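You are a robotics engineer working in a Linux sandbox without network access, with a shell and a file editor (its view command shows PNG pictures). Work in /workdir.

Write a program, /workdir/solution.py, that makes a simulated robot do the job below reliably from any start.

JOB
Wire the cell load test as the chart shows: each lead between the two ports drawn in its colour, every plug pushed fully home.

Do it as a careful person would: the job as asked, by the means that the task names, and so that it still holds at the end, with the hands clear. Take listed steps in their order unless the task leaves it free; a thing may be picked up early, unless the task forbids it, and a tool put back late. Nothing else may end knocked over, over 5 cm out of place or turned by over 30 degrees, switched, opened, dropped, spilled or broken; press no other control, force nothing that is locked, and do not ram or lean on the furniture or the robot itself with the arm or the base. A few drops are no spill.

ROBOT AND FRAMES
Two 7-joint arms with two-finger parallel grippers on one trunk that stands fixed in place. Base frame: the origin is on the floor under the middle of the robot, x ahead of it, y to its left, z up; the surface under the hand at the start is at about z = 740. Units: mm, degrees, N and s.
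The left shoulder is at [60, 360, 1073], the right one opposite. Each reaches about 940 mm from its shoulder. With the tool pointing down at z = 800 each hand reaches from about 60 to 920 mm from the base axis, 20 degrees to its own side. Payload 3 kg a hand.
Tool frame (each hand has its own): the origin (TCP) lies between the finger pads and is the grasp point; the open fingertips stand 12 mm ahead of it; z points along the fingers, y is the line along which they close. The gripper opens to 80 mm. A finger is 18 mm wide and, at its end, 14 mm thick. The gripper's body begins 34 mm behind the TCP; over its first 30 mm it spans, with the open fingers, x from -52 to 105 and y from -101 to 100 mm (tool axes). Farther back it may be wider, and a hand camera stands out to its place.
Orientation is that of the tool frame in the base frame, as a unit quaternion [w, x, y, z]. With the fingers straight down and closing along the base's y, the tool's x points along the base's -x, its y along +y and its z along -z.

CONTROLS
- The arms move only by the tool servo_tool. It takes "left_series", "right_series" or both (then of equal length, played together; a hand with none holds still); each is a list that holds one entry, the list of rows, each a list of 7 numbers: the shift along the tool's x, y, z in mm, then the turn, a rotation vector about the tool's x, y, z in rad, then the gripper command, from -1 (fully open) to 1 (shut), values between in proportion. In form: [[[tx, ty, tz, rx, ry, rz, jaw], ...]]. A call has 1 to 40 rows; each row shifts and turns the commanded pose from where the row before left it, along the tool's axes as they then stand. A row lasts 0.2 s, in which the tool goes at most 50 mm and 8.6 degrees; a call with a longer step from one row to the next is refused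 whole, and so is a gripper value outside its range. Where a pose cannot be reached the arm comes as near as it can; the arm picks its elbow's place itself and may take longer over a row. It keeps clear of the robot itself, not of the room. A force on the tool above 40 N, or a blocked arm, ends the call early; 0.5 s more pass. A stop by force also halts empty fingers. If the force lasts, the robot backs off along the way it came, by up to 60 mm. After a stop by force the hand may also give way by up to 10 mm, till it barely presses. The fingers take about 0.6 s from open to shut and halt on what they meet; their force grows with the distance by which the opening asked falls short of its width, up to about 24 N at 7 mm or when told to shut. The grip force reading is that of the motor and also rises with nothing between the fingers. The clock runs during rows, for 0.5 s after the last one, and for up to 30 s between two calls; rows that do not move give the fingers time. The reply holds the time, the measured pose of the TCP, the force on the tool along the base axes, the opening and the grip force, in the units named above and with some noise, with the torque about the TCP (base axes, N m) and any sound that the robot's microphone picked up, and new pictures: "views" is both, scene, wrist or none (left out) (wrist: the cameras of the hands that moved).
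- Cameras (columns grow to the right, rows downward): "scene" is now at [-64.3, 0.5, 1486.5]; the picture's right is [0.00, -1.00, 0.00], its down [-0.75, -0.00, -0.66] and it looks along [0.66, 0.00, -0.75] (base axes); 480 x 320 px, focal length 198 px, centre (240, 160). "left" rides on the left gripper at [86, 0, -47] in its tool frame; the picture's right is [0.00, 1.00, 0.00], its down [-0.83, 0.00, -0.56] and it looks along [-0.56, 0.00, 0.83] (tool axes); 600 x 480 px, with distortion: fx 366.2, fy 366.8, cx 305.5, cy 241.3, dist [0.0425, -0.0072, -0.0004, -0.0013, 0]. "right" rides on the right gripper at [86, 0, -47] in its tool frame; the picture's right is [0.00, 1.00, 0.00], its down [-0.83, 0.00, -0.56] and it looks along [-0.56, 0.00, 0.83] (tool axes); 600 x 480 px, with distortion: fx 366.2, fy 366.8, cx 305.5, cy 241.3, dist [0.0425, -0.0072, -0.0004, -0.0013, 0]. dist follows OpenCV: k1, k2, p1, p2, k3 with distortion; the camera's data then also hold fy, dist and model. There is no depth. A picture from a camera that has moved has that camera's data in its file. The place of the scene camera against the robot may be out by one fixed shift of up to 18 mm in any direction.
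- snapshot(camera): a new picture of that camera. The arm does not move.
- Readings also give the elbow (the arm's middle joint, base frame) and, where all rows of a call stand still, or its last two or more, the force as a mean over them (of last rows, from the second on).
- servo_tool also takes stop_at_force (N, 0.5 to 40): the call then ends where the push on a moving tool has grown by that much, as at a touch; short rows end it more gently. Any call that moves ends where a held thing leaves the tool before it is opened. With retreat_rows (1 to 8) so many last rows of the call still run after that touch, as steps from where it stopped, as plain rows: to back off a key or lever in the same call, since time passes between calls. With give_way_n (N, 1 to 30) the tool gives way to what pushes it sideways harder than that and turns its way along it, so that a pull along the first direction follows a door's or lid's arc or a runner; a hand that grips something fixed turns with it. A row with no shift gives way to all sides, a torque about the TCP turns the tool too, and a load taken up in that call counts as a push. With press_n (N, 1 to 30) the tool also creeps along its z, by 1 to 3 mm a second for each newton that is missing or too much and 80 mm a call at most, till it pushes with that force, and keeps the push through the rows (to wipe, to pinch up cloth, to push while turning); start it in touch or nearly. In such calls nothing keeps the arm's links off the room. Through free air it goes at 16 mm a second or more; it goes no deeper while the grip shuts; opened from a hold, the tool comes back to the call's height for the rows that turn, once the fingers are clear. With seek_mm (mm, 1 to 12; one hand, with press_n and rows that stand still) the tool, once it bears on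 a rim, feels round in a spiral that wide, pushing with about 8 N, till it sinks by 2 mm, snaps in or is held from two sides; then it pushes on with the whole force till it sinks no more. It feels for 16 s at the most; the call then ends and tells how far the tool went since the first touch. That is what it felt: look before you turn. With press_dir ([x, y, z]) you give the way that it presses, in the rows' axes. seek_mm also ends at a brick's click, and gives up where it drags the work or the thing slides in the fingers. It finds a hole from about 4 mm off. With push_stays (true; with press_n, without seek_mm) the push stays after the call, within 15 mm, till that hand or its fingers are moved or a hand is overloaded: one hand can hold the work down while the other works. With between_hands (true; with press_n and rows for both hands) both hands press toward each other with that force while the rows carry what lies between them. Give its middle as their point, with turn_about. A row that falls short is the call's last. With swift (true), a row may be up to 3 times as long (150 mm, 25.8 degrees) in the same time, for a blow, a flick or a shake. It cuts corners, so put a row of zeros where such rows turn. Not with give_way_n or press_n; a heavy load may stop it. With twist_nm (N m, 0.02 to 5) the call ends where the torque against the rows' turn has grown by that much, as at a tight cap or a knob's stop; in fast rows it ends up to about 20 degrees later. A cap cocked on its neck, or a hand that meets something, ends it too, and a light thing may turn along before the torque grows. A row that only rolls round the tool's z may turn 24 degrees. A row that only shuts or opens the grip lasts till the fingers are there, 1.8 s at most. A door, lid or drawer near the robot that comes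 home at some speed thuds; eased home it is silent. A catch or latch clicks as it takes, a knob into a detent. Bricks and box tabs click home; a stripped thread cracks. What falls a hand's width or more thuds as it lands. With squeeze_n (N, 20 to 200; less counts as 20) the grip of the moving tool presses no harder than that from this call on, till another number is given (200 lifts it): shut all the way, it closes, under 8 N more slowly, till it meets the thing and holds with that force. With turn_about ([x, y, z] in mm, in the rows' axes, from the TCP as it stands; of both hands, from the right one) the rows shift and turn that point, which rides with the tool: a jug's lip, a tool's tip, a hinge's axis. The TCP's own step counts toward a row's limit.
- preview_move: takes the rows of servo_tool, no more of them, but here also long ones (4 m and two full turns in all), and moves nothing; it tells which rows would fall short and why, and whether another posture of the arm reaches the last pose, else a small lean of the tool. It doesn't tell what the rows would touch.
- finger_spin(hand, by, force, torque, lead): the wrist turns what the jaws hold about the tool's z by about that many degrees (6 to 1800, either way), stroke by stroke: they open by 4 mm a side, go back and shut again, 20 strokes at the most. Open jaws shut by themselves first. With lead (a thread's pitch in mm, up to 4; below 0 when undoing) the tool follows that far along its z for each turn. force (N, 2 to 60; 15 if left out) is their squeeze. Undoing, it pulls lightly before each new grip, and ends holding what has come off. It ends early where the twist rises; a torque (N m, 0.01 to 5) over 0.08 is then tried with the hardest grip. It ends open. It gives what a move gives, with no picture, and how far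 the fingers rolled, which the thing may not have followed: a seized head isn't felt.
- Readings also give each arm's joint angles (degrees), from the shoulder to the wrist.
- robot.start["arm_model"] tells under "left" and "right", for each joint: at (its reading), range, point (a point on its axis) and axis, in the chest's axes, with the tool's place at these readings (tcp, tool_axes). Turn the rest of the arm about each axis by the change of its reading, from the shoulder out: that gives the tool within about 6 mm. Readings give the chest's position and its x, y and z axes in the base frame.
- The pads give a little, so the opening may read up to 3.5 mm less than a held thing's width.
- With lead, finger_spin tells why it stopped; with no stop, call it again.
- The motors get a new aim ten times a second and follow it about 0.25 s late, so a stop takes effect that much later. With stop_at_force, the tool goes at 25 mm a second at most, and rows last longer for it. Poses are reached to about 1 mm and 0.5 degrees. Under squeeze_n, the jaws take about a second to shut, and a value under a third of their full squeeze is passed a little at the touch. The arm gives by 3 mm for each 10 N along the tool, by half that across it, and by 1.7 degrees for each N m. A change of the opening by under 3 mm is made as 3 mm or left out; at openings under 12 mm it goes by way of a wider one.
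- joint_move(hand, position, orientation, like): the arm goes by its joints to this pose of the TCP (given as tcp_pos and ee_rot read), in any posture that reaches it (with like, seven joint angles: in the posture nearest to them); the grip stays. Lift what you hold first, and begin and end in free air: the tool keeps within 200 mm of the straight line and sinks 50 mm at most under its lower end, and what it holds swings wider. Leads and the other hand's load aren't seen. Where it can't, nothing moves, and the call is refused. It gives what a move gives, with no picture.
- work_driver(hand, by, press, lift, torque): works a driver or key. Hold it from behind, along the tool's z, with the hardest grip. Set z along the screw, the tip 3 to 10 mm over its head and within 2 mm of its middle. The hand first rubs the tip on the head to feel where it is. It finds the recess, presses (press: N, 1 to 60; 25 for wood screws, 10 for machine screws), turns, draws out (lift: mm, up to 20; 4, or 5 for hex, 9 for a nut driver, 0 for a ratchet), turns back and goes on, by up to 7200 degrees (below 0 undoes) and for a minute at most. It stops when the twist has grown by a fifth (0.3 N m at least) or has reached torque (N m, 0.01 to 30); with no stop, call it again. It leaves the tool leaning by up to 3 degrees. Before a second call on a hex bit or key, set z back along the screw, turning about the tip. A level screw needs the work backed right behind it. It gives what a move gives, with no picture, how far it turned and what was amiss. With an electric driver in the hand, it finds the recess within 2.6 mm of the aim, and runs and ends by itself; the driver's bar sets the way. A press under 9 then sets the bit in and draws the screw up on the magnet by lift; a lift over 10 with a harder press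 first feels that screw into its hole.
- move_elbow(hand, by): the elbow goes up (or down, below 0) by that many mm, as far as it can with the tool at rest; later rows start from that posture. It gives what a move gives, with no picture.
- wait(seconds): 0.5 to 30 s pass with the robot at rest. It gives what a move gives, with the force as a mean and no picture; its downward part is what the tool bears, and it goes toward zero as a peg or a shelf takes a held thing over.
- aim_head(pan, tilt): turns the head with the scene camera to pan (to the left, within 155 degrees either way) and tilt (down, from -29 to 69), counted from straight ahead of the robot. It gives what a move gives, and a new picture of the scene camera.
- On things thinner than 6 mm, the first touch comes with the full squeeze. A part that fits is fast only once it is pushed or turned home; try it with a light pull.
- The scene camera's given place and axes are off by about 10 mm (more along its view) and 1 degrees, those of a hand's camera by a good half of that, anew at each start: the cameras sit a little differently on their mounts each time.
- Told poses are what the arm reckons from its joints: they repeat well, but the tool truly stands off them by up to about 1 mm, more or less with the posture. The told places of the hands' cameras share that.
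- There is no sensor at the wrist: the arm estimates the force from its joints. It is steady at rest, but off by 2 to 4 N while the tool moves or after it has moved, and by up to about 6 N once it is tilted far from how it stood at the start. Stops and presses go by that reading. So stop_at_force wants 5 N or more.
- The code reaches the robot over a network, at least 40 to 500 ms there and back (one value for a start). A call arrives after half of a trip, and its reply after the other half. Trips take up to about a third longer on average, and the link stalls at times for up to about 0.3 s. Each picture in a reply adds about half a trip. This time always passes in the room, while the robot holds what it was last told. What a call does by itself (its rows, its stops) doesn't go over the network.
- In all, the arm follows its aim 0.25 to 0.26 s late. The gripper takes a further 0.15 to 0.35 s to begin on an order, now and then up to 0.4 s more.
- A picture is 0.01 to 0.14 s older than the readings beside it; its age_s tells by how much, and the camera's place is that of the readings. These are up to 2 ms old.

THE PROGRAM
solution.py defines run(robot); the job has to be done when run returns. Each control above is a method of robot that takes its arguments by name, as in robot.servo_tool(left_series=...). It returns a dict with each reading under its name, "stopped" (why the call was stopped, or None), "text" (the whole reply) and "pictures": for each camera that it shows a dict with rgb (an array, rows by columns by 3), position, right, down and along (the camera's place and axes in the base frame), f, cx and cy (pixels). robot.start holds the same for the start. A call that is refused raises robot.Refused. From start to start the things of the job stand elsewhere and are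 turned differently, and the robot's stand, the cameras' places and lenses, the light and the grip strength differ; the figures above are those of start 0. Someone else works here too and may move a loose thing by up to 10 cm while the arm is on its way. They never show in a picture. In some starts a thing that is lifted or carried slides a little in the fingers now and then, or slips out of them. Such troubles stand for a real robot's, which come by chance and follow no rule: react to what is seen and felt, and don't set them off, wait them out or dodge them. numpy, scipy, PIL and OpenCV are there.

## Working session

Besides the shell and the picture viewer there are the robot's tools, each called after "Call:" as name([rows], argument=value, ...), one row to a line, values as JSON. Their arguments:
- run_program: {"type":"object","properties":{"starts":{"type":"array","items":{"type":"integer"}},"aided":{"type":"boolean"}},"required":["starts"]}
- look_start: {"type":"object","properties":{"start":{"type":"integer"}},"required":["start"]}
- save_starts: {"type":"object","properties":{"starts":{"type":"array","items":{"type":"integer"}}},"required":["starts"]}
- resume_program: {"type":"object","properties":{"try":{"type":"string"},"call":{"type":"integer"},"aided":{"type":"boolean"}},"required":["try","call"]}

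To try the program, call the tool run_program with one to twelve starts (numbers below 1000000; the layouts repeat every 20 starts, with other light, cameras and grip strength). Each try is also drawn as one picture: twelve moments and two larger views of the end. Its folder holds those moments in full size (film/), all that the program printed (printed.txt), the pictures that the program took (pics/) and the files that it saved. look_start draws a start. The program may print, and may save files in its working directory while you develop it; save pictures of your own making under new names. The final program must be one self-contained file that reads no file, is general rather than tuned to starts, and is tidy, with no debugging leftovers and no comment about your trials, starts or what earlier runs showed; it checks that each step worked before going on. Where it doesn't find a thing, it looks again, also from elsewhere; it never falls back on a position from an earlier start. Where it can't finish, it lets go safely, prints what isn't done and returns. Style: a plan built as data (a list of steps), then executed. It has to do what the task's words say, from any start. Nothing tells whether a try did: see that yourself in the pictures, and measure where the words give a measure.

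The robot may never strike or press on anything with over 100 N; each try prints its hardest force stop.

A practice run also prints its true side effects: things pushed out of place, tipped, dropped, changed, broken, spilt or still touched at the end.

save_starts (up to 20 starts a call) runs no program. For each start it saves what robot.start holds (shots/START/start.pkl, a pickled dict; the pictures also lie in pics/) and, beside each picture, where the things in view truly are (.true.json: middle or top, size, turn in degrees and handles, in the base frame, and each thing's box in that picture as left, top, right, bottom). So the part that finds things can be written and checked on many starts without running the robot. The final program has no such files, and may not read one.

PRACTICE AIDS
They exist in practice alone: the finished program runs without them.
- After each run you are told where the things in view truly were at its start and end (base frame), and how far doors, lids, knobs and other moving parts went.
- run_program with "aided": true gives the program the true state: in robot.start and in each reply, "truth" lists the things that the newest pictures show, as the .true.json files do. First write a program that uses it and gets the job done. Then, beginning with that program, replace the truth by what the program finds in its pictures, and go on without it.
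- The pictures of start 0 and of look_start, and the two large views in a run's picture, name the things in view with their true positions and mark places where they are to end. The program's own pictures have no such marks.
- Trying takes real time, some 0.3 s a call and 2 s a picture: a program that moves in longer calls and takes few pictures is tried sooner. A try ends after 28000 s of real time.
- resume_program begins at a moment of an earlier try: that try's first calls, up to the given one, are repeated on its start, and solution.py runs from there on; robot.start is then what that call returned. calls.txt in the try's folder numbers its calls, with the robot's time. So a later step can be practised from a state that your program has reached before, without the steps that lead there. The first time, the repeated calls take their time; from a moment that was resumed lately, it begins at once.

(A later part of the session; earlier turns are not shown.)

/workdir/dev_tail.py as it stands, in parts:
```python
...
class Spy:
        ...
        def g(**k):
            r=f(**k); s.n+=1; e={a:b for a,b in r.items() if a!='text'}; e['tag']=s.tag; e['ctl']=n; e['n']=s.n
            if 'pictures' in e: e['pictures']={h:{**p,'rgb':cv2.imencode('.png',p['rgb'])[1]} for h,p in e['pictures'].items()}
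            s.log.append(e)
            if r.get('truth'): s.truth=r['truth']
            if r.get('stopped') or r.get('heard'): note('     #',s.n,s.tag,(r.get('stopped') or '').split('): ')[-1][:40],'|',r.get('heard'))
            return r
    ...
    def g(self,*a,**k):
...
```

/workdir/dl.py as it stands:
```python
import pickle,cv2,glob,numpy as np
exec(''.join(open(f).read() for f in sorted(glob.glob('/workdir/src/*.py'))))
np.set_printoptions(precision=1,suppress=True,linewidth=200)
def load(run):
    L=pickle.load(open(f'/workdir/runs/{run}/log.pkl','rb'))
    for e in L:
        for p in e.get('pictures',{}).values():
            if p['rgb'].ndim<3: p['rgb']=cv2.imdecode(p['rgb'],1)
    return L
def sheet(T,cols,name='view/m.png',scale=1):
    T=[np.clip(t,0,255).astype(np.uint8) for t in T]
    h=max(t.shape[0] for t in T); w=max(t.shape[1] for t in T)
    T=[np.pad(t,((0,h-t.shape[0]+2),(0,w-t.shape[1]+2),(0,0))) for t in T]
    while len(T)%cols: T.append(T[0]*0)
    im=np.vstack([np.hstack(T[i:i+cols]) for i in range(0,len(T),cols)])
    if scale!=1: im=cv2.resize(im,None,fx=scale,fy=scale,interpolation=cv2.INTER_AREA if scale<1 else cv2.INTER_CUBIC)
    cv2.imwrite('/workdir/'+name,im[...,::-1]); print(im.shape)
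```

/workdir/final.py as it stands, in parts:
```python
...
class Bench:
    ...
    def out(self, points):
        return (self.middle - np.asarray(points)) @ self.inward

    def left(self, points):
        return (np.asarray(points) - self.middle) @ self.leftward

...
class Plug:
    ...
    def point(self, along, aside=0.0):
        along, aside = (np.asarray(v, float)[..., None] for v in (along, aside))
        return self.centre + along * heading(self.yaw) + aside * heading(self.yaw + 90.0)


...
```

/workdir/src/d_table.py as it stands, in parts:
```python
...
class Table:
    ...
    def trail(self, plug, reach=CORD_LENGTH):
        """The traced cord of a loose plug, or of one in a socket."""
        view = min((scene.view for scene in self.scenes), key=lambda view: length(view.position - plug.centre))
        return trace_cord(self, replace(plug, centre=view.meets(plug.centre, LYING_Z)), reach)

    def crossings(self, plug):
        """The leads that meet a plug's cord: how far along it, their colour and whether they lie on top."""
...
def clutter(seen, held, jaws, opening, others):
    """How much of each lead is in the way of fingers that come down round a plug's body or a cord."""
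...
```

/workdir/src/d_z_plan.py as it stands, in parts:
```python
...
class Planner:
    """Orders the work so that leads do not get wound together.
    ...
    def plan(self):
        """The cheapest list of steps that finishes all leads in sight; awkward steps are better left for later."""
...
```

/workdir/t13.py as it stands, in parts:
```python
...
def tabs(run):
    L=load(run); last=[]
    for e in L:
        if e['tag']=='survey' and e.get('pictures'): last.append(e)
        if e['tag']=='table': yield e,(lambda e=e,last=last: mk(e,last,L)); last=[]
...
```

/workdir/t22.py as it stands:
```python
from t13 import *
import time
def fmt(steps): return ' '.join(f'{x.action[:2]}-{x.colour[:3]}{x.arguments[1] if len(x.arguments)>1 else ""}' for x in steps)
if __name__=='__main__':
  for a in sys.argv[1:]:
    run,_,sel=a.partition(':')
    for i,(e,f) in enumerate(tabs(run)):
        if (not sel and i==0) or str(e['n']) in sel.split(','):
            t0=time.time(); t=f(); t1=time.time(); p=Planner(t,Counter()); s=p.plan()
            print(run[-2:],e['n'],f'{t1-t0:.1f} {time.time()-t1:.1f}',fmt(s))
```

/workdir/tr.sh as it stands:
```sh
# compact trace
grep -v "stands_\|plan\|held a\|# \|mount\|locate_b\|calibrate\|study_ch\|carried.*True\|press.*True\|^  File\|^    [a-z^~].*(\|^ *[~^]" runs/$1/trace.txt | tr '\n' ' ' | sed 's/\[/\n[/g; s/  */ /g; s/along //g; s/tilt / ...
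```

```bash
cd /workdir && cat > tt.sh <<'E'
for d in runs/$1_start*; do echo; echo == ${d##*start}; sh tr.sh ${d#runs/} 200 | sed 's/press 2[24] [A-Za-z]* out [0-9.]*//g; s/ t=[0-9]*//; s/ -2 0 c0\(\.1\)\? / /; s/w1[01][.0-9]*//; s/plug_in/pl/; s/  */ /g; s/TROUBLE/!!/; s/something is in the way of the fingers/in way/' | grep -v "wire" | tr '\n' ' '; done; echo
E
sh tt.sh 020
```

```text
== 25
 [47] pl red(66,-24,6) 6 r  [66] pl red(69,29,7) 4 r  [85] pl black(102,-97,28) 5 r  [104] draw black(69,-148,26)  [117] draw black(208,-55,8)  [130] draw black(132,-2,-18)  [143] draw black(185,44,-19)  [156] tow black(16,-2,-0)  [171] pl black(230,94,111) 5 r -6 0 c0 back11  [189] pl black(244,-150,-76) 9 r  [208] pl blue(213,-30,-46) 1 l  [225] pl blue(167,-127,-91) 3 r  [247] pl green(98,217,4) 8 r  [264] pl green(96,152,104) 7 !! in way  [275] pl green(97,152,105) 7 r 3 0 roll-7 c0.9 press 30 False out 9.8  [298] push_home 7  [310] draw yellow(133,-55,12)  [323] pl yellow(201,-71,11) 2 r  [349] shift yellow(245,127,134) 0 r  [363] pl yellow(144,270,61) 0 l real 777  
== 26
 [47] pl black(146,-94,-28) 5 r  [64] tow black(163,-146,-68) r  [79] pl black(236,97,94) 9 r back5  [97] pl green(85,161,8) 8 r  [114] pl green(96,126,77) 7 r -2 12 c0  [133] pl yellow(115,-48,-16) 0 r  [150] tow yellow(15,234,-0)  [165] pl yellow(216,127,-56) 0 r -10 0 c0.4  [182] tow yellow(15,234,-0)  [197] pl yellow(231,-105,-146) 2 l  [214] pl yellow(253,234,139) 0 r press 30 False out 14.9  [237] pl yellow(35,238,-5) 0 l back13  [255] draw red(92,111,-42)  [268] pl red(175,188,-54) 4 l  [285] shift red(233,99,-134) 6 l  [299] pl red(244,-149,-94) 6 r  [329] pl blue(107,-217,13) 3 r back11  [347] pl blue(88,-231,-71) 1 r -6 12 c0.1 real 891  
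== 28
 [47] pl green(123,172,8) 8 r -2 12 c0  [66] pl green(123,146,90) 7 r -2 6 c0  [83] pl yellow(68,19,12) 0 l  [100] pl yellow(43,-9,-78) 2 l -6 0 roll7 c0  [117] pl red(141,79,14) 6 r  [134] draw red(154,116,24)  [147] tow red(16,-78,0)  [162] pl red(241,180,104) 4 l  [179] pl red(214,-78,-162) 6 l -6 12 c0.7 back17  [197] draw black(131,-77,-12)  [210] pl black(146,-90,4) 9 r  [227] pl black(157,-45,73) 5 l  [244] shift blue(123,-243,24) 3 r  [258] shift blue(105,-268,-13) 3 r  [272] pl blue(125,-7,75) 3 l  [291] shift blue(238,-17,147) 1 r -2 0 c0.2  [305] pl blue(227,236,87) 1 l real 683  
== 31
 [49] pl yellow(133,17,-8) 0 l  [66] draw yellow(125,-41,-45)  [79] pl green(98,87,-49) 8 r  [98] pl green(52,95,61) 7 r -2 0 roll-7 c0  [115] draw yellow(146,113,-22)  [128] draw yellow(179,144,-49) !! in way  [139] draw yellow(179,143,-45) !! in way  [150] draw yellow(179,143,-45)  [163] pl red(155,142,-38) 6 r -10 0 c0.8  [180] pl red(96,126,80) 4 r -2 12 c0  [199] draw yellow(266,256,-69)  [212] draw yellow(236,228,-105)  [225] pl black(204,-12,-59) 5 r back19  [252] pl black(185,193,-101) 9 r 3 0 c0.1 back64  [276] pl yellow(147,96,-38) 2 r  [293] pl blue(99,-250,-7) 3 r  [310] pl blue(103,-233,-76) 1 r -2 12 c0 real 676  
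== 32
 [47] pl black(116,-73,-9) 5 r  [66] pl black(121,-127,-33) 9 r  [85] pl yellow(129,28,-5) 0 l  [102] pl yellow(114,-2,-75) 2 r  [121] pl green(173,96,-7) 8 r  [140] pl green(161,128,68) 7 r back19  [158] pl red(66,59,-4) 6 r  [177] pl red(63,106,38) 4 r -10 12 c0 press 30 False out 23.2  [194] push_home 4 press 30 False out 20.3  [206] push_home 4 press 30 False out 23.6  [218] unlink 4  [241] pl red(242,222,76) 4 r  [260] shift red(207,-86,-138) 6 l  [274] pl red(107,18,-17) 6 !! in way  [285] pl red(104,23,-18) 6 r -2 0 c0.7 press 30 False out 19  [302] push_home 6 !! no hold on the plug in AMPS +  [313] pl red(28,-70,-18) 6 r -2 12 c0.2 press 30 False out 10.8  [336] pl red(33,-71,-18) 6 r -2 12 c0.2 press 30 False out 21.7  [353] push_home 6 press 30 False out 9.7  [369] unlink 6  [392] pl red(230,216,90) 4 r  [409] pl red(190,-42,-131) 6 r  [426] pl blue(149,-199,-30) 3 r -2 0 c0.2  [443] pl blue(160,-226,-86) 1 r real 1041  
== 38
 [47] pl black(147,-79,19) 5 r  [66] pl black(113,-136,-43) 9 r  [83] pl green(163,174,-22) 8 r  [100] draw green(134,133,80)  [113] draw green(172,-46,95)  [126] pl green(187,-151,91) 7 r  [143] draw red(124,-158,12) MISSING  ['red', 'yellow']  [164] draw blue(137,-235,6) MISSING  ['yellow']  [185] pl red(249,-126,1) 4 r  [204] draw red(211,-152,-47)  [217] draw red(209,-39,-62)  [230] draw red(231,49,-58)  [243] pl red(256,159,-131) 6 l -2 6 c0.1 back12  [263] pl blue(193,-233,1) 3 r  [280] pl blue(122,-224,-73) 1 r  [312] draw yellow(226,2,-68)  [325] draw yellow(238,48,-65)  [338] draw yellow(250,79,-64)  [351] draw yellow(262,109,-62)  [364] shift yellow(275,134,-64) 0 l 11 0 c0  [378] pl yellow(229,119,-66) 0 l  [395] pl yellow(261,146,-149) 2 l real 730  
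```

```bash
cd /workdir && python3 vt.py 020_start25 0 9 && cp view/m.png view/m1.png && python3 vt.py 020_start38 2 14
```

```text
21
(792, 1516, 3)
23
(1056, 1516, 3)
```

View /workdir/view/m1.png

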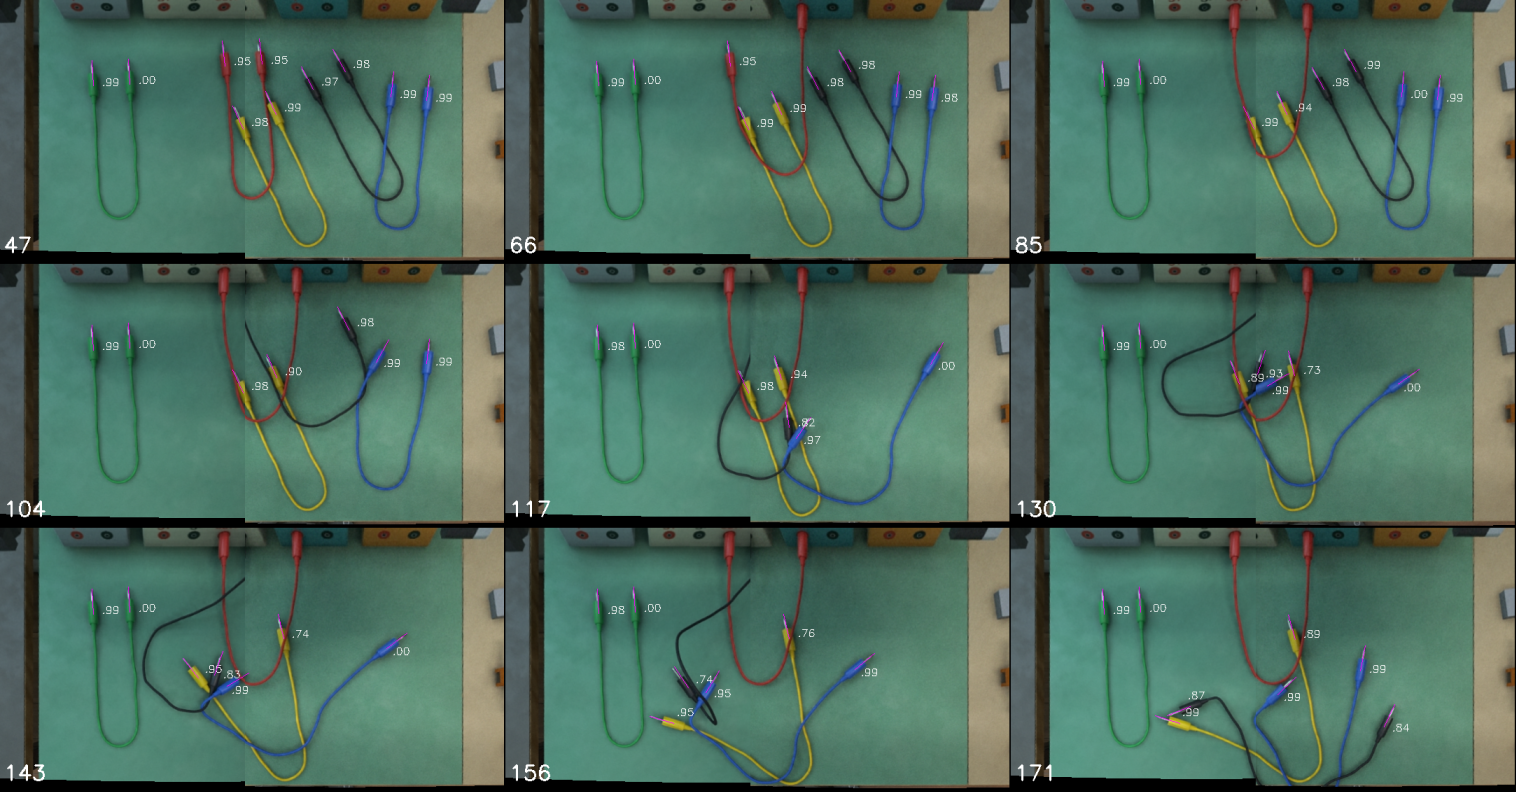

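View /workdir/view/m.png

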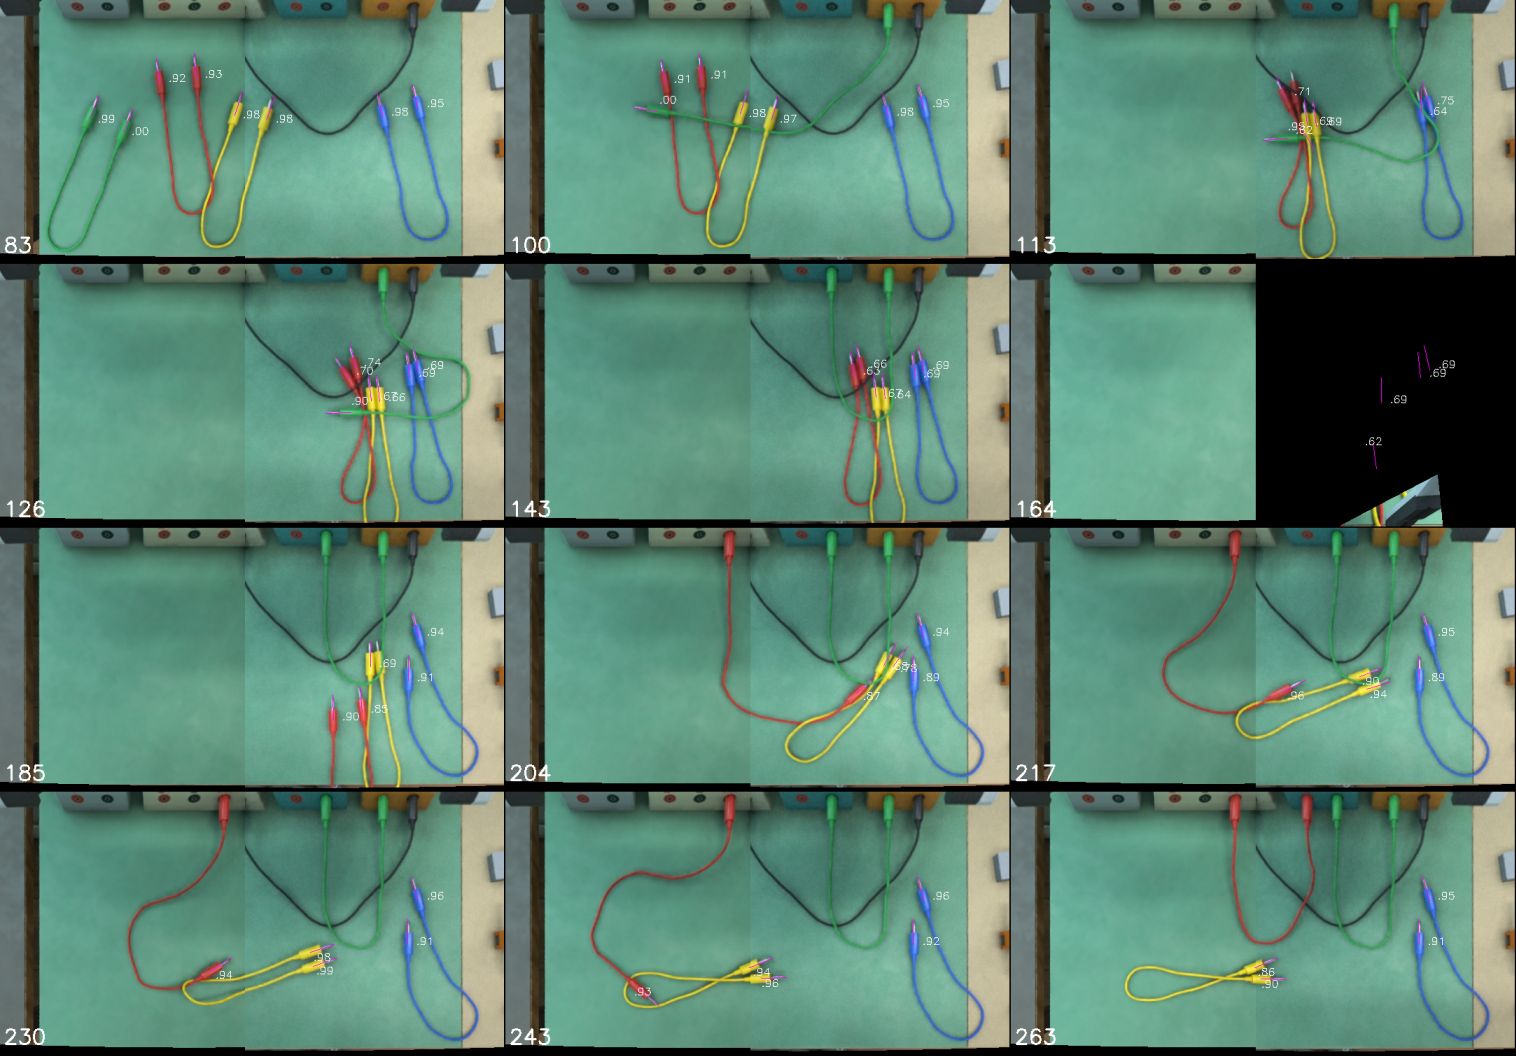

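```bash
cd /workdir && cat > t26.py <<'E'
from t22 import *
T=[]
for a in sys.argv[1:]:
    run,_,sel=a.partition(':')
    for i,(e,f) in enumerate(tabs(run)):
        if str(e['n']) in sel.split(','):
            t=f(); p=Planner(t,Counter()); s=p.plan(); im=np.ascontiguousarray(t.rgb[:350,::-1][:,80:760].clip(0,255).astype(np.uint8))
            px=lambda q:(int(339-t.bench.left(q)),int(t.bench.out(q)))
            for plug,cr in p.crossings.items():
                tr=t.trail(plug)
                for pl,c,top_ in cr:
                    if top_: cv2.circle(im,px(tr[pl//5].centre),9,{'red':(255,0,0),'yellow':(255,255,0),'green':(0,255,0),'blue':(0,0,255),'black':(0,0,0)}[plug.colour],1)
                cv2.putText(im,f'{min([g.clutter.sum() for g in p.grasps[plug]],default=9):.1f}'+'T'*(plug in p.trapped),px(plug.point(0,-12)),0,.5,(255,255,255),1)
            cv2.putText(im,f'{run[-2:]}:{e["n"]} '+fmt(s[:5]),(5,340),0,.7,(255,255,255),2); T.append(im)
sheet(T,3 if len(T)>4 else 2,scale=.75 if len(T)>4 else 1)
E
python3 t26.py 020_start38:100 020_start26:47,64,133,150,182 020_start28:117,134,197 020_start31:49,66,115
```

```text
(1056, 1534, 3)
```

View /workdir/view/m.png

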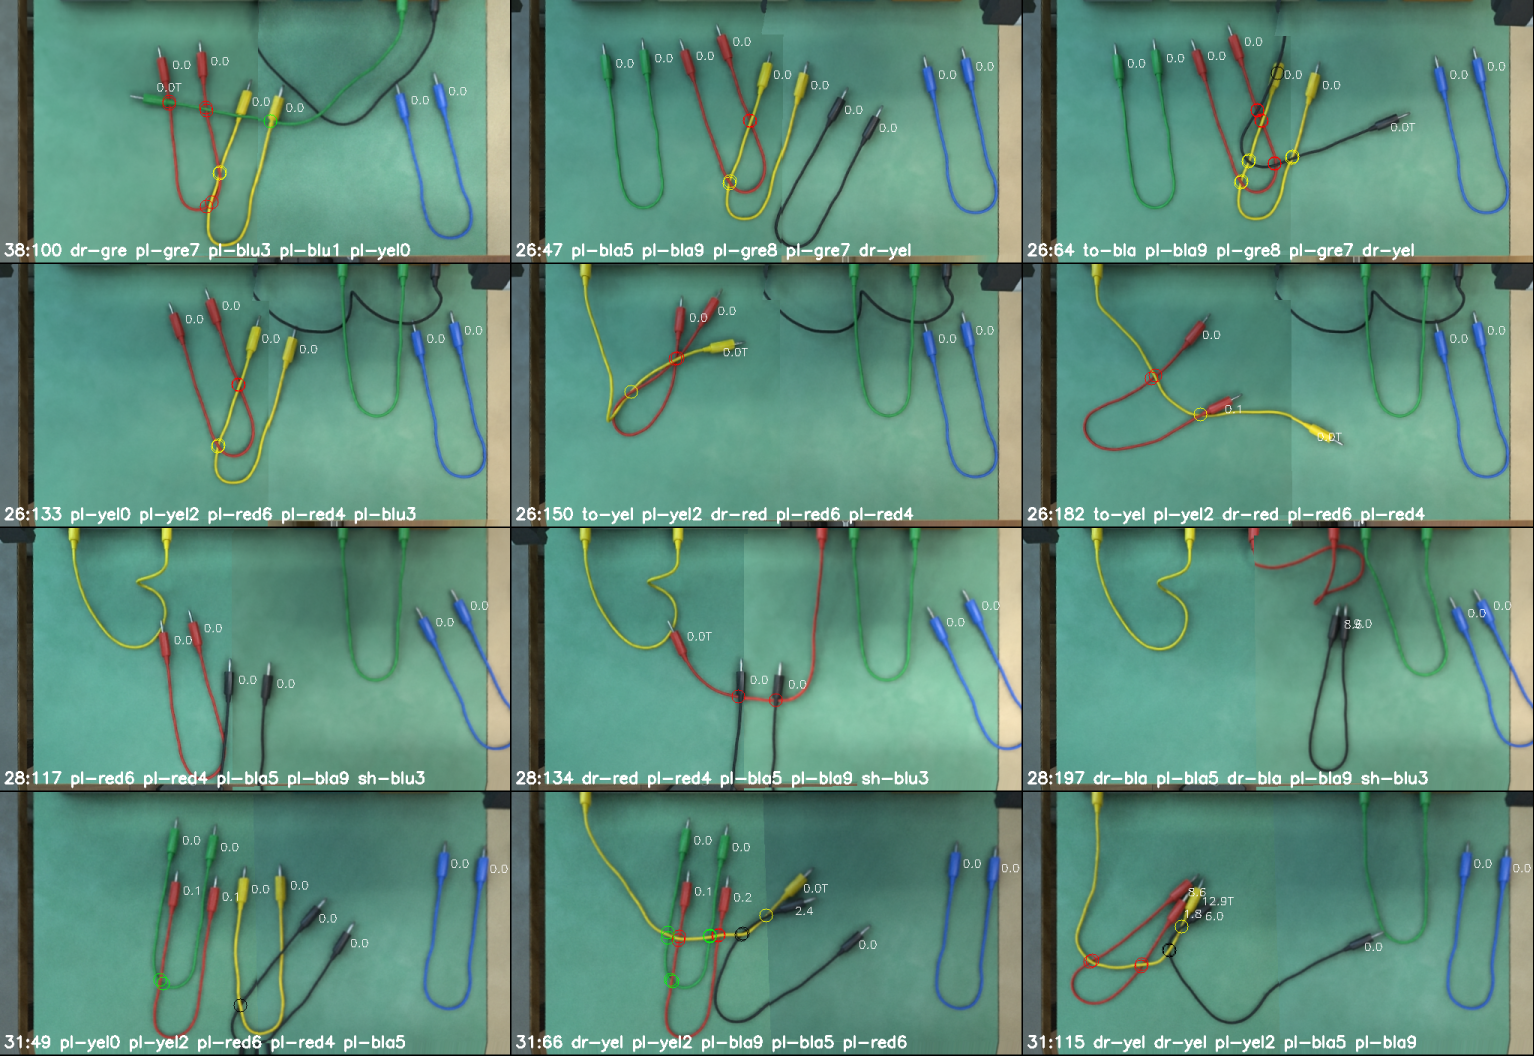

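```bash
cd /workdir && python3 vt.py 020_start32 6 18; grep -A12 "^\[177 \|^\[285 \|^\[313 " runs/020_start32/trace.txt | grep -v plan | cut -c1-110 | sed 's/the force on the tool changed by as much/force/; s/it sank and bears again, or is held from/sank/'
```

```text
25
(1056, 1516, 3)
[177 t=499] plug_in red(63,106,38) 4
    grasp r along -10.0 tilt 12.0  clutter 0.0  w11.2 
    carried (43,37,-0) True
     # 186 plug_in force | None
     # 187 press sank | None
    press 24.0 False out 26.0
    press 30.0 False out 23.2
[194 t=554] push_home 4
    press 30.0 False out 20.3
[206 t=583] push_home 4
    press 30.0 False out 23.6
--
[285 t=843] plug_in red(104,23,-18) 6
    grasp r along -2.0 tilt 0.0  clutter 0.7  w11.2 
    carried (44,-79,-0) True
     # 294 plug_in force | None
     # 295 press sank | None
    press 24.0 False out 24.1
    press 30.0 False out 19.0
[302 t=897] push_home 6
   TROUBLE no hold on the plug in AMPS +
[313 t=921] plug_in red(28,-70,-18) 6
    grasp r along -2.0 tilt 12.0  clutter 0.2  w11.7 
    carried (44,-79,-0) True
     # 322 plug_in force | None
    press 24.0 False out 22.0
    press 30.0 False out 10.8
     # 326 let_go force | None
     # 328 let_go force | None
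     # 330 let_go force | None
[336 t=984] plug_in red(33,-71,-18) 6
    grasp r along -2.0 tilt 12.0  clutter 0.2  w11.2 
    carried (44,-79,-0) True
```

View /workdir/view/m.png

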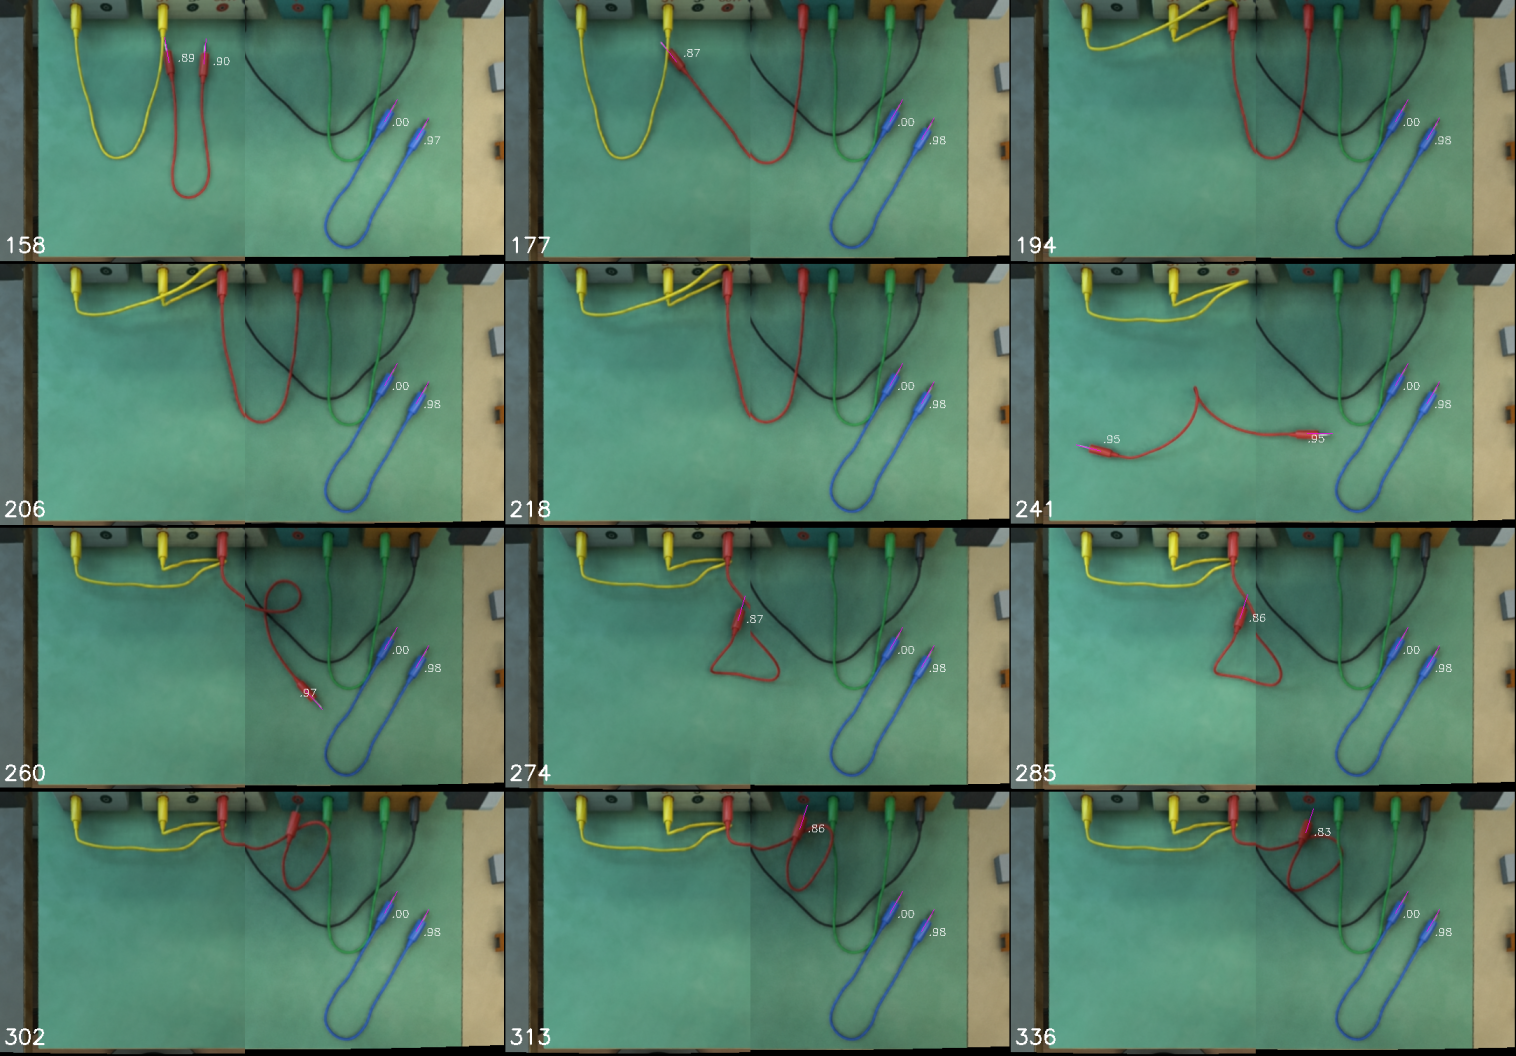

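```bash
cd /workdir && wc -l src/*.py && cat src/a_base.py src/b_bench.py
```

```text
  193 src/a_base.py
   96 src/b_bench.py
  200 src/c_see.py
  303 src/d_table.py
  200 src/d_z_plan.py
   99 src/e_rig.py
  416 src/f_job.py
 1507 total
"""Wire the cell load test: every lead between the two sockets that the chart draws in its colour.

Units are mm, degrees and N; places are in the robot's base frame unless said otherwise.
"""
from collections import Counter
from dataclasses import dataclass, replace
from functools import cache
from itertools import combinations, permutations, product

import cv2
import numpy as np
from scipy.optimize import least_squares
from scipy.spatial.transform import Rotation

HANDS = ("left", "right")
COLOURS = ("red", "yellow", "green", "blue", "black")
SIDE = {"left": 1.0, "right": -1.0}
OTHER = {"left": "right", "right": "left"}
UP = np.array([0.0, 0.0, 1.0])

# The bench: sockets counted from the left, red and black by turns.
TABLE_Z = 740.0
SOCKET_Z = TABLE_Z + 26.0
SOCKET_OFFSETS = np.array([0, 40, 116, 156, 196, 236, 312, 352, 428, 468]) - 234.0
SOCKET_NAMES = ("VOLTS +", "VOLTS -", "CELL S+", "CELL S-", "CELL OUT+", "CELL OUT-",
                "AMPS +", "AMPS -", "LOAD +", "LOAD -")
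SOCKET_RADIUS = 7.8
PANELS_HALF = 275.0
INSTRUMENT_TOPS = ((-1.5, 52.0), (38.0, 58.0), (53.0, 80.0))     # from this far behind the panels, this high
MAT_LEFT, MAT_RIGHT, MAT_FRONT = 293.0, -308.0, 340.0

# A plug, along its axis from the middle of its body; the pin points forward.
BODY_HALF = 16.0
PIN_END = 33.0
SLEEVE_END = -27.0
SEATED_OUT = 15.5
BODY_RADIUS = 6.0
CORD_LENGTH = 350.0
LYING_Z = TABLE_Z + BODY_RADIUS

# The robot.
SHOULDER = {"left": np.array([60.0, 360.0, 1073.0]), "right": np.array([60.0, -360.0, 1073.0])}
YAW_RANGE = {"left": (-172.0, 95.0), "right": (-110.0, 172.0)}
LONGEST_STRETCH = 700.0
FINGERS_DOWN = np.diag([-1.0, 1.0, -1.0])


class Trouble(Exception):
    """A step could not be done."""


# ---------------------------------------------------------------- geometry

def heading(yaw):
    yaw = np.radians(yaw)
    return np.stack([np.cos(yaw), np.sin(yaw), np.zeros_like(yaw)], -1)


def bearing(vector):
    return np.degrees(np.arctan2(vector[..., 1], vector[..., 0]))


def length(vector):
    return np.linalg.norm(vector, axis=-1)


def wrap(angle):
    return (angle + 180.0) % 360.0 - 180.0


def ramp(value, start, end):
    """0 at start and before, 1 at end and beyond."""
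    return np.clip((value - start) / (end - start), 0.0, 1.0)


def unit(vector):
    return vector / np.linalg.norm(vector, axis=-1, keepdims=True)


def at_height(points, z):
    return np.asarray(points, float) * [1.0, 1.0, 0.0] + z * UP


def attitude(yaw=0.0, tilt=0.0, roll=0.0):
    """Tool axes with the fingers down and the camera facing yaw; tilt swings the fingers forward."""
    return Rotation.from_euler("ZYX", [yaw, -tilt, roll], degrees=True).as_matrix() @ FINGERS_DOWN


def stretch(hand, position, axes):
    """Distance from shoulder to wrist with the tool at this pose; the straight arm spans 719."""
    flange = np.asarray(position) - 207.0 * axes[:, 2] - SHOULDER[hand]
    along = flange @ axes[:, 2]
    across = length(flange - along[..., None] * axes[:, 2])
    return np.hypot(along, across - 88.0)


def look_up(image, pixels):
    """The image's values at an array of (column, row) places."""
    flat = np.asarray(pixels, np.float32).reshape(-1, 2)
    grid = np.resize(flat, (len(flat) // 256 + 1, 256, 2))
    values = cv2.remap(image, grid, None, cv2.INTER_LINEAR, borderMode=cv2.BORDER_REPLICATE)
    return values.reshape((-1,) + image.shape[2:])[:len(flat)].reshape(np.shape(pixels)[:-1] + image.shape[2:])


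class View:
    """A picture with its camera, corrected by the measured error of the camera's mount."""

    def __init__(self, picture, mount=np.zeros(6)):
        self.picture = picture
        self.rgb = np.ascontiguousarray(picture["rgb"])
        u, _, vt = np.linalg.svd(np.array([picture[k] for k in ("right", "down", "along")]).T)
        told = u @ vt
        self.position = np.array(picture["position"], float) + told @ mount[:3]
        self.axes = told @ Rotation.from_rotvec(mount[3:], degrees=True).as_matrix()
        self.matrix = np.array([[picture["f"], 0.0, picture["cx"]],
                                [0.0, picture.get("fy", picture["f"]), picture["cy"]],
                                [0.0, 0.0, 1.0]])
        self.distortion = np.array(picture.get("dist", np.zeros(5)), float)
        self.hidden = np.zeros(self.rgb.shape[:2], np.uint8)

    def hide(self, corners):
        """Marks the part of the picture that a body with these corners covers."""
        cv2.fillConvexPoly(self.hidden, cv2.convexHull(np.rint(self.project(corners)).astype(np.int32)), 1)

    def project(self, points):
        """Pixels of points; those behind or far beside the camera land far outside the picture."""
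        local = (np.asarray(points, float) - self.position) @ self.axes
        depth = np.maximum(local[..., 2], 1e-3)
        x, y = (np.clip(local[..., i] / depth, -1.6, 1.6) for i in (0, 1))
        k1, k2, p1, p2, k3 = self.distortion
        r2 = x * x + y * y
        gain = 1 + r2 * (k1 + r2 * (k2 + r2 * k3))
        bent = np.stack([x * gain + 2 * p1 * x * y + p2 * (r2 + 2 * x * x),
                         y * gain + 2 * p2 * x * y + p1 * (r2 + 2 * y * y)], -1)
        return bent * self.matrix.diagonal()[:2] + self.matrix[:2, 2]

    def rays(self, pixels):
        flat = cv2.undistortPoints(np.asarray(pixels, float).reshape(-1, 1, 2),
                                   self.matrix, self.distortion).reshape(-1, 2)
        return unit(np.c_[flat, np.ones(len(flat))] @ self.axes.T)

    def shows(self, points, margin=1.0):
        pixels = self.project(points)
        size = np.array(self.rgb.shape[1::-1]) - 1
        return np.all((pixels >= margin) & (pixels <= size - margin), axis=-1)

    def meets(self, point, z):
        """Where the line of sight to a point is at this height."""
        ray = point - self.position
        return self.position + ray * (z - self.position[2]) / ray[2]

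    def in_sight(self, points):
        return self.shows(points) & (self.sample(points, self.hidden) == 0)

    def sample(self, points, image=None):
        """The picture (or an image of its size) at the pixels of an array of points."""
        image = self.rgb.astype(np.float32) if image is None else image
        return look_up(image, self.project(points))


@dataclass
class Bench:
    """The row of sockets: its middle, and the direction in which plugs go in."""
    middle: np.ndarray
    yaw: float

    @property
    def inward(self):
        return heading(self.yaw)

    @property
    def leftward(self):
        return heading(self.yaw + 90.0)

    @property
    def sockets(self):
        return self.middle - SOCKET_OFFSETS[:, None] * self.leftward

    def place(self, out, left, z):
        """The point that far out from the panels and that far left of the row's middle."""
        out, left, z = (np.asarray(v, float)[..., None] for v in (out, left, z))
        return at_height(self.middle, 0.0) - out * self.inward + left * self.leftward + z * UP

    def out(self, points):
        return (self.middle - np.asarray(points)) @ self.inward

    def left(self, points):
        return (np.asarray(points) - self.middle) @ self.leftward

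    def off_mat(self, points):
        """How far points lie outside the mat."""
        out, left = self.out(points), self.left(points)
        return np.maximum.reduce([0.0 * out, -out, out - MAT_FRONT, left - MAT_LEFT, MAT_RIGHT - left])


# ---------------------------------------------------------------- seeing the instruments

def log_colour(rgb):
    return np.log(np.asarray(rgb, np.float32) + 8.0)


def find_bench(view):
    """The pose of the socket row that fits a picture from above best, and how well it fits."""
    cell = 2.0
    xs, ys = np.arange(450.0, 1000.0, cell), np.arange(-750.0, 750.0, cell)
    grid = np.stack(np.meshgrid(xs, ys, [SOCKET_Z], indexing="ij"), -1)[:, :, 0]
    colour = cv2.GaussianBlur(log_colour(view.sample(grid)), (0, 0), 1.3)
    seen = view.shows(grid, 12)

    def stands_out(value):
        return np.minimum(value - np.roll(value, 8, 1), value - np.roll(value, -8, 1)) * seen

    # Red sockets lack green, black ones lack every colour; both against the panel to each side.
    red = np.minimum(stands_out(colour[..., 0] - colour[..., 1]), stands_out(-colour[..., 1]))
    black = np.minimum(stands_out(-colour[..., 1]), stands_out(-colour[..., 0]) + 0.15)
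    marks = [cv2.dilate(np.clip(m / 0.3, -0.3, 1.0), np.ones((3, 3))) for m in (red, black)]
    best = (-1.0, None)
    for yaw in np.arange(-24.0, 24.1, 1.0):
        total = np.zeros(seen.shape, np.float32)
        for index, offset in enumerate(SOCKET_OFFSETS):
            shift = np.rint(offset * heading(yaw + 90.0)[:2] / cell).astype(int)
            total += np.roll(marks[index % 2], shift, (0, 1))
        total = cv2.GaussianBlur(total, (0, 0), 0.8)
        peak = np.unravel_index(total.argmax(), total.shape)
        if total[peak] > best[0]:
            best = (float(total[peak]), Bench(grid[peak].copy(), float(yaw)))
    return best[1], best[0]


def find_socket(view, bench, guess, reach):
    """The middle of the socket disc within reach of a guess on the panels' plane, or None."""
    angles = np.linspace(0, 2 * np.pi, 40, endpoint=False)
    spokes = np.cos(angles)[:, None] * bench.leftward + np.sin(angles)[:, None] * UP
    image = cv2.GaussianBlur(log_colour(view.rgb), (0, 0), 0.7)
    steps = np.arange(-reach, reach + 0.1, 1.0)
    tries = (guess + steps[:, None, None] * bench.leftward + steps[None, :, None] * UP).reshape(-1, 1, 3)
    inner, outer = (view.sample(tries + r * spokes, image) for r in (6.0, 9.6))
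    contrast = np.linalg.norm(inner - outer, axis=-1)
    centre = tries[np.percentile(contrast, 20, axis=1).argmax(), 0]

    radii = np.arange(5.2, 10.5, 0.2)
    design = np.c_[np.cos(angles), np.sin(angles), np.ones(len(angles))]
    smooth = cv2.GaussianBlur(view.rgb.astype(np.float32), (0, 0), 0.7)
    for _ in range(3):
        points = centre + spokes[:, None] * radii[:, None]
        if not view.shows(points).all():
            return None
        edge = np.linalg.norm(np.gradient(view.sample(points, smooth), axis=1), axis=2)
        edge = np.maximum(edge - 0.6 * edge.max(1, keepdims=True), 1e-6)
        rim = edge @ radii / edge.sum(1)
        weight = np.ones(len(angles))
        for _ in range(6):
            fit = np.linalg.lstsq(design * weight[:, None], rim * weight, rcond=None)[0]
            error = rim - design @ fit
            weight = 1 / np.sqrt(1 + (error / 0.2) ** 2)
        centre = centre + fit[0] * bench.leftward + fit[1] * UP
    round_enough = np.mean(np.abs(error) < 0.35) > 0.8 and abs(fit[2] - SOCKET_RADIUS) < 0.9
    return centre if round_enough else None


def sight_sockets(view, bench, reach):
    """Pixels of the free sockets that the view shows well, by their number."""
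    found = {}
    for index, socket in enumerate(bench.sockets):
        ray = socket - view.position
        if view.shows(socket, 10) and np.linalg.norm(ray) < 330 and unit(ray) @ bench.inward > 0.45:
            centre = find_socket(view, bench, socket, reach)
            if centre is not None:
                found[index] = view.project(centre)
    return found


def fit_mount(pictures, bench):
    """A hand camera's mount error and the row's pose as that hand sees it, and the misfit in px."""
    mount = np.zeros(6)
    for reach in (14, 4):
        sightings = [sight_sockets(View(picture, mount), bench, reach) for picture in pictures]
        if sum(len(found) >= 2 for found in sightings) < 5:
            raise Trouble("too few sockets seen to calibrate the camera")

        def misfit(x):
            sockets = Bench(x[6:9], x[9]).sockets
            errors = [(View(picture, x[:6]).project(sockets[list(found)]) - list(found.values())).ravel()
                      for picture, found in zip(pictures, sightings) if found]
            return np.concatenate(errors + [x[:3] / 12.0, x[3:6] / 1.5, [(x[8] - SOCKET_Z) / 0.7]])

        fit = least_squares(misfit, np.r_[mount, bench.middle, bench.yaw], loss="soft_l1", f_scale=0.7)
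        mount, bench = fit.x[:6], Bench(fit.x[6:9], float(fit.x[9]))
    return mount, bench, float(np.median(np.abs(fit.fun[:-7])))
```

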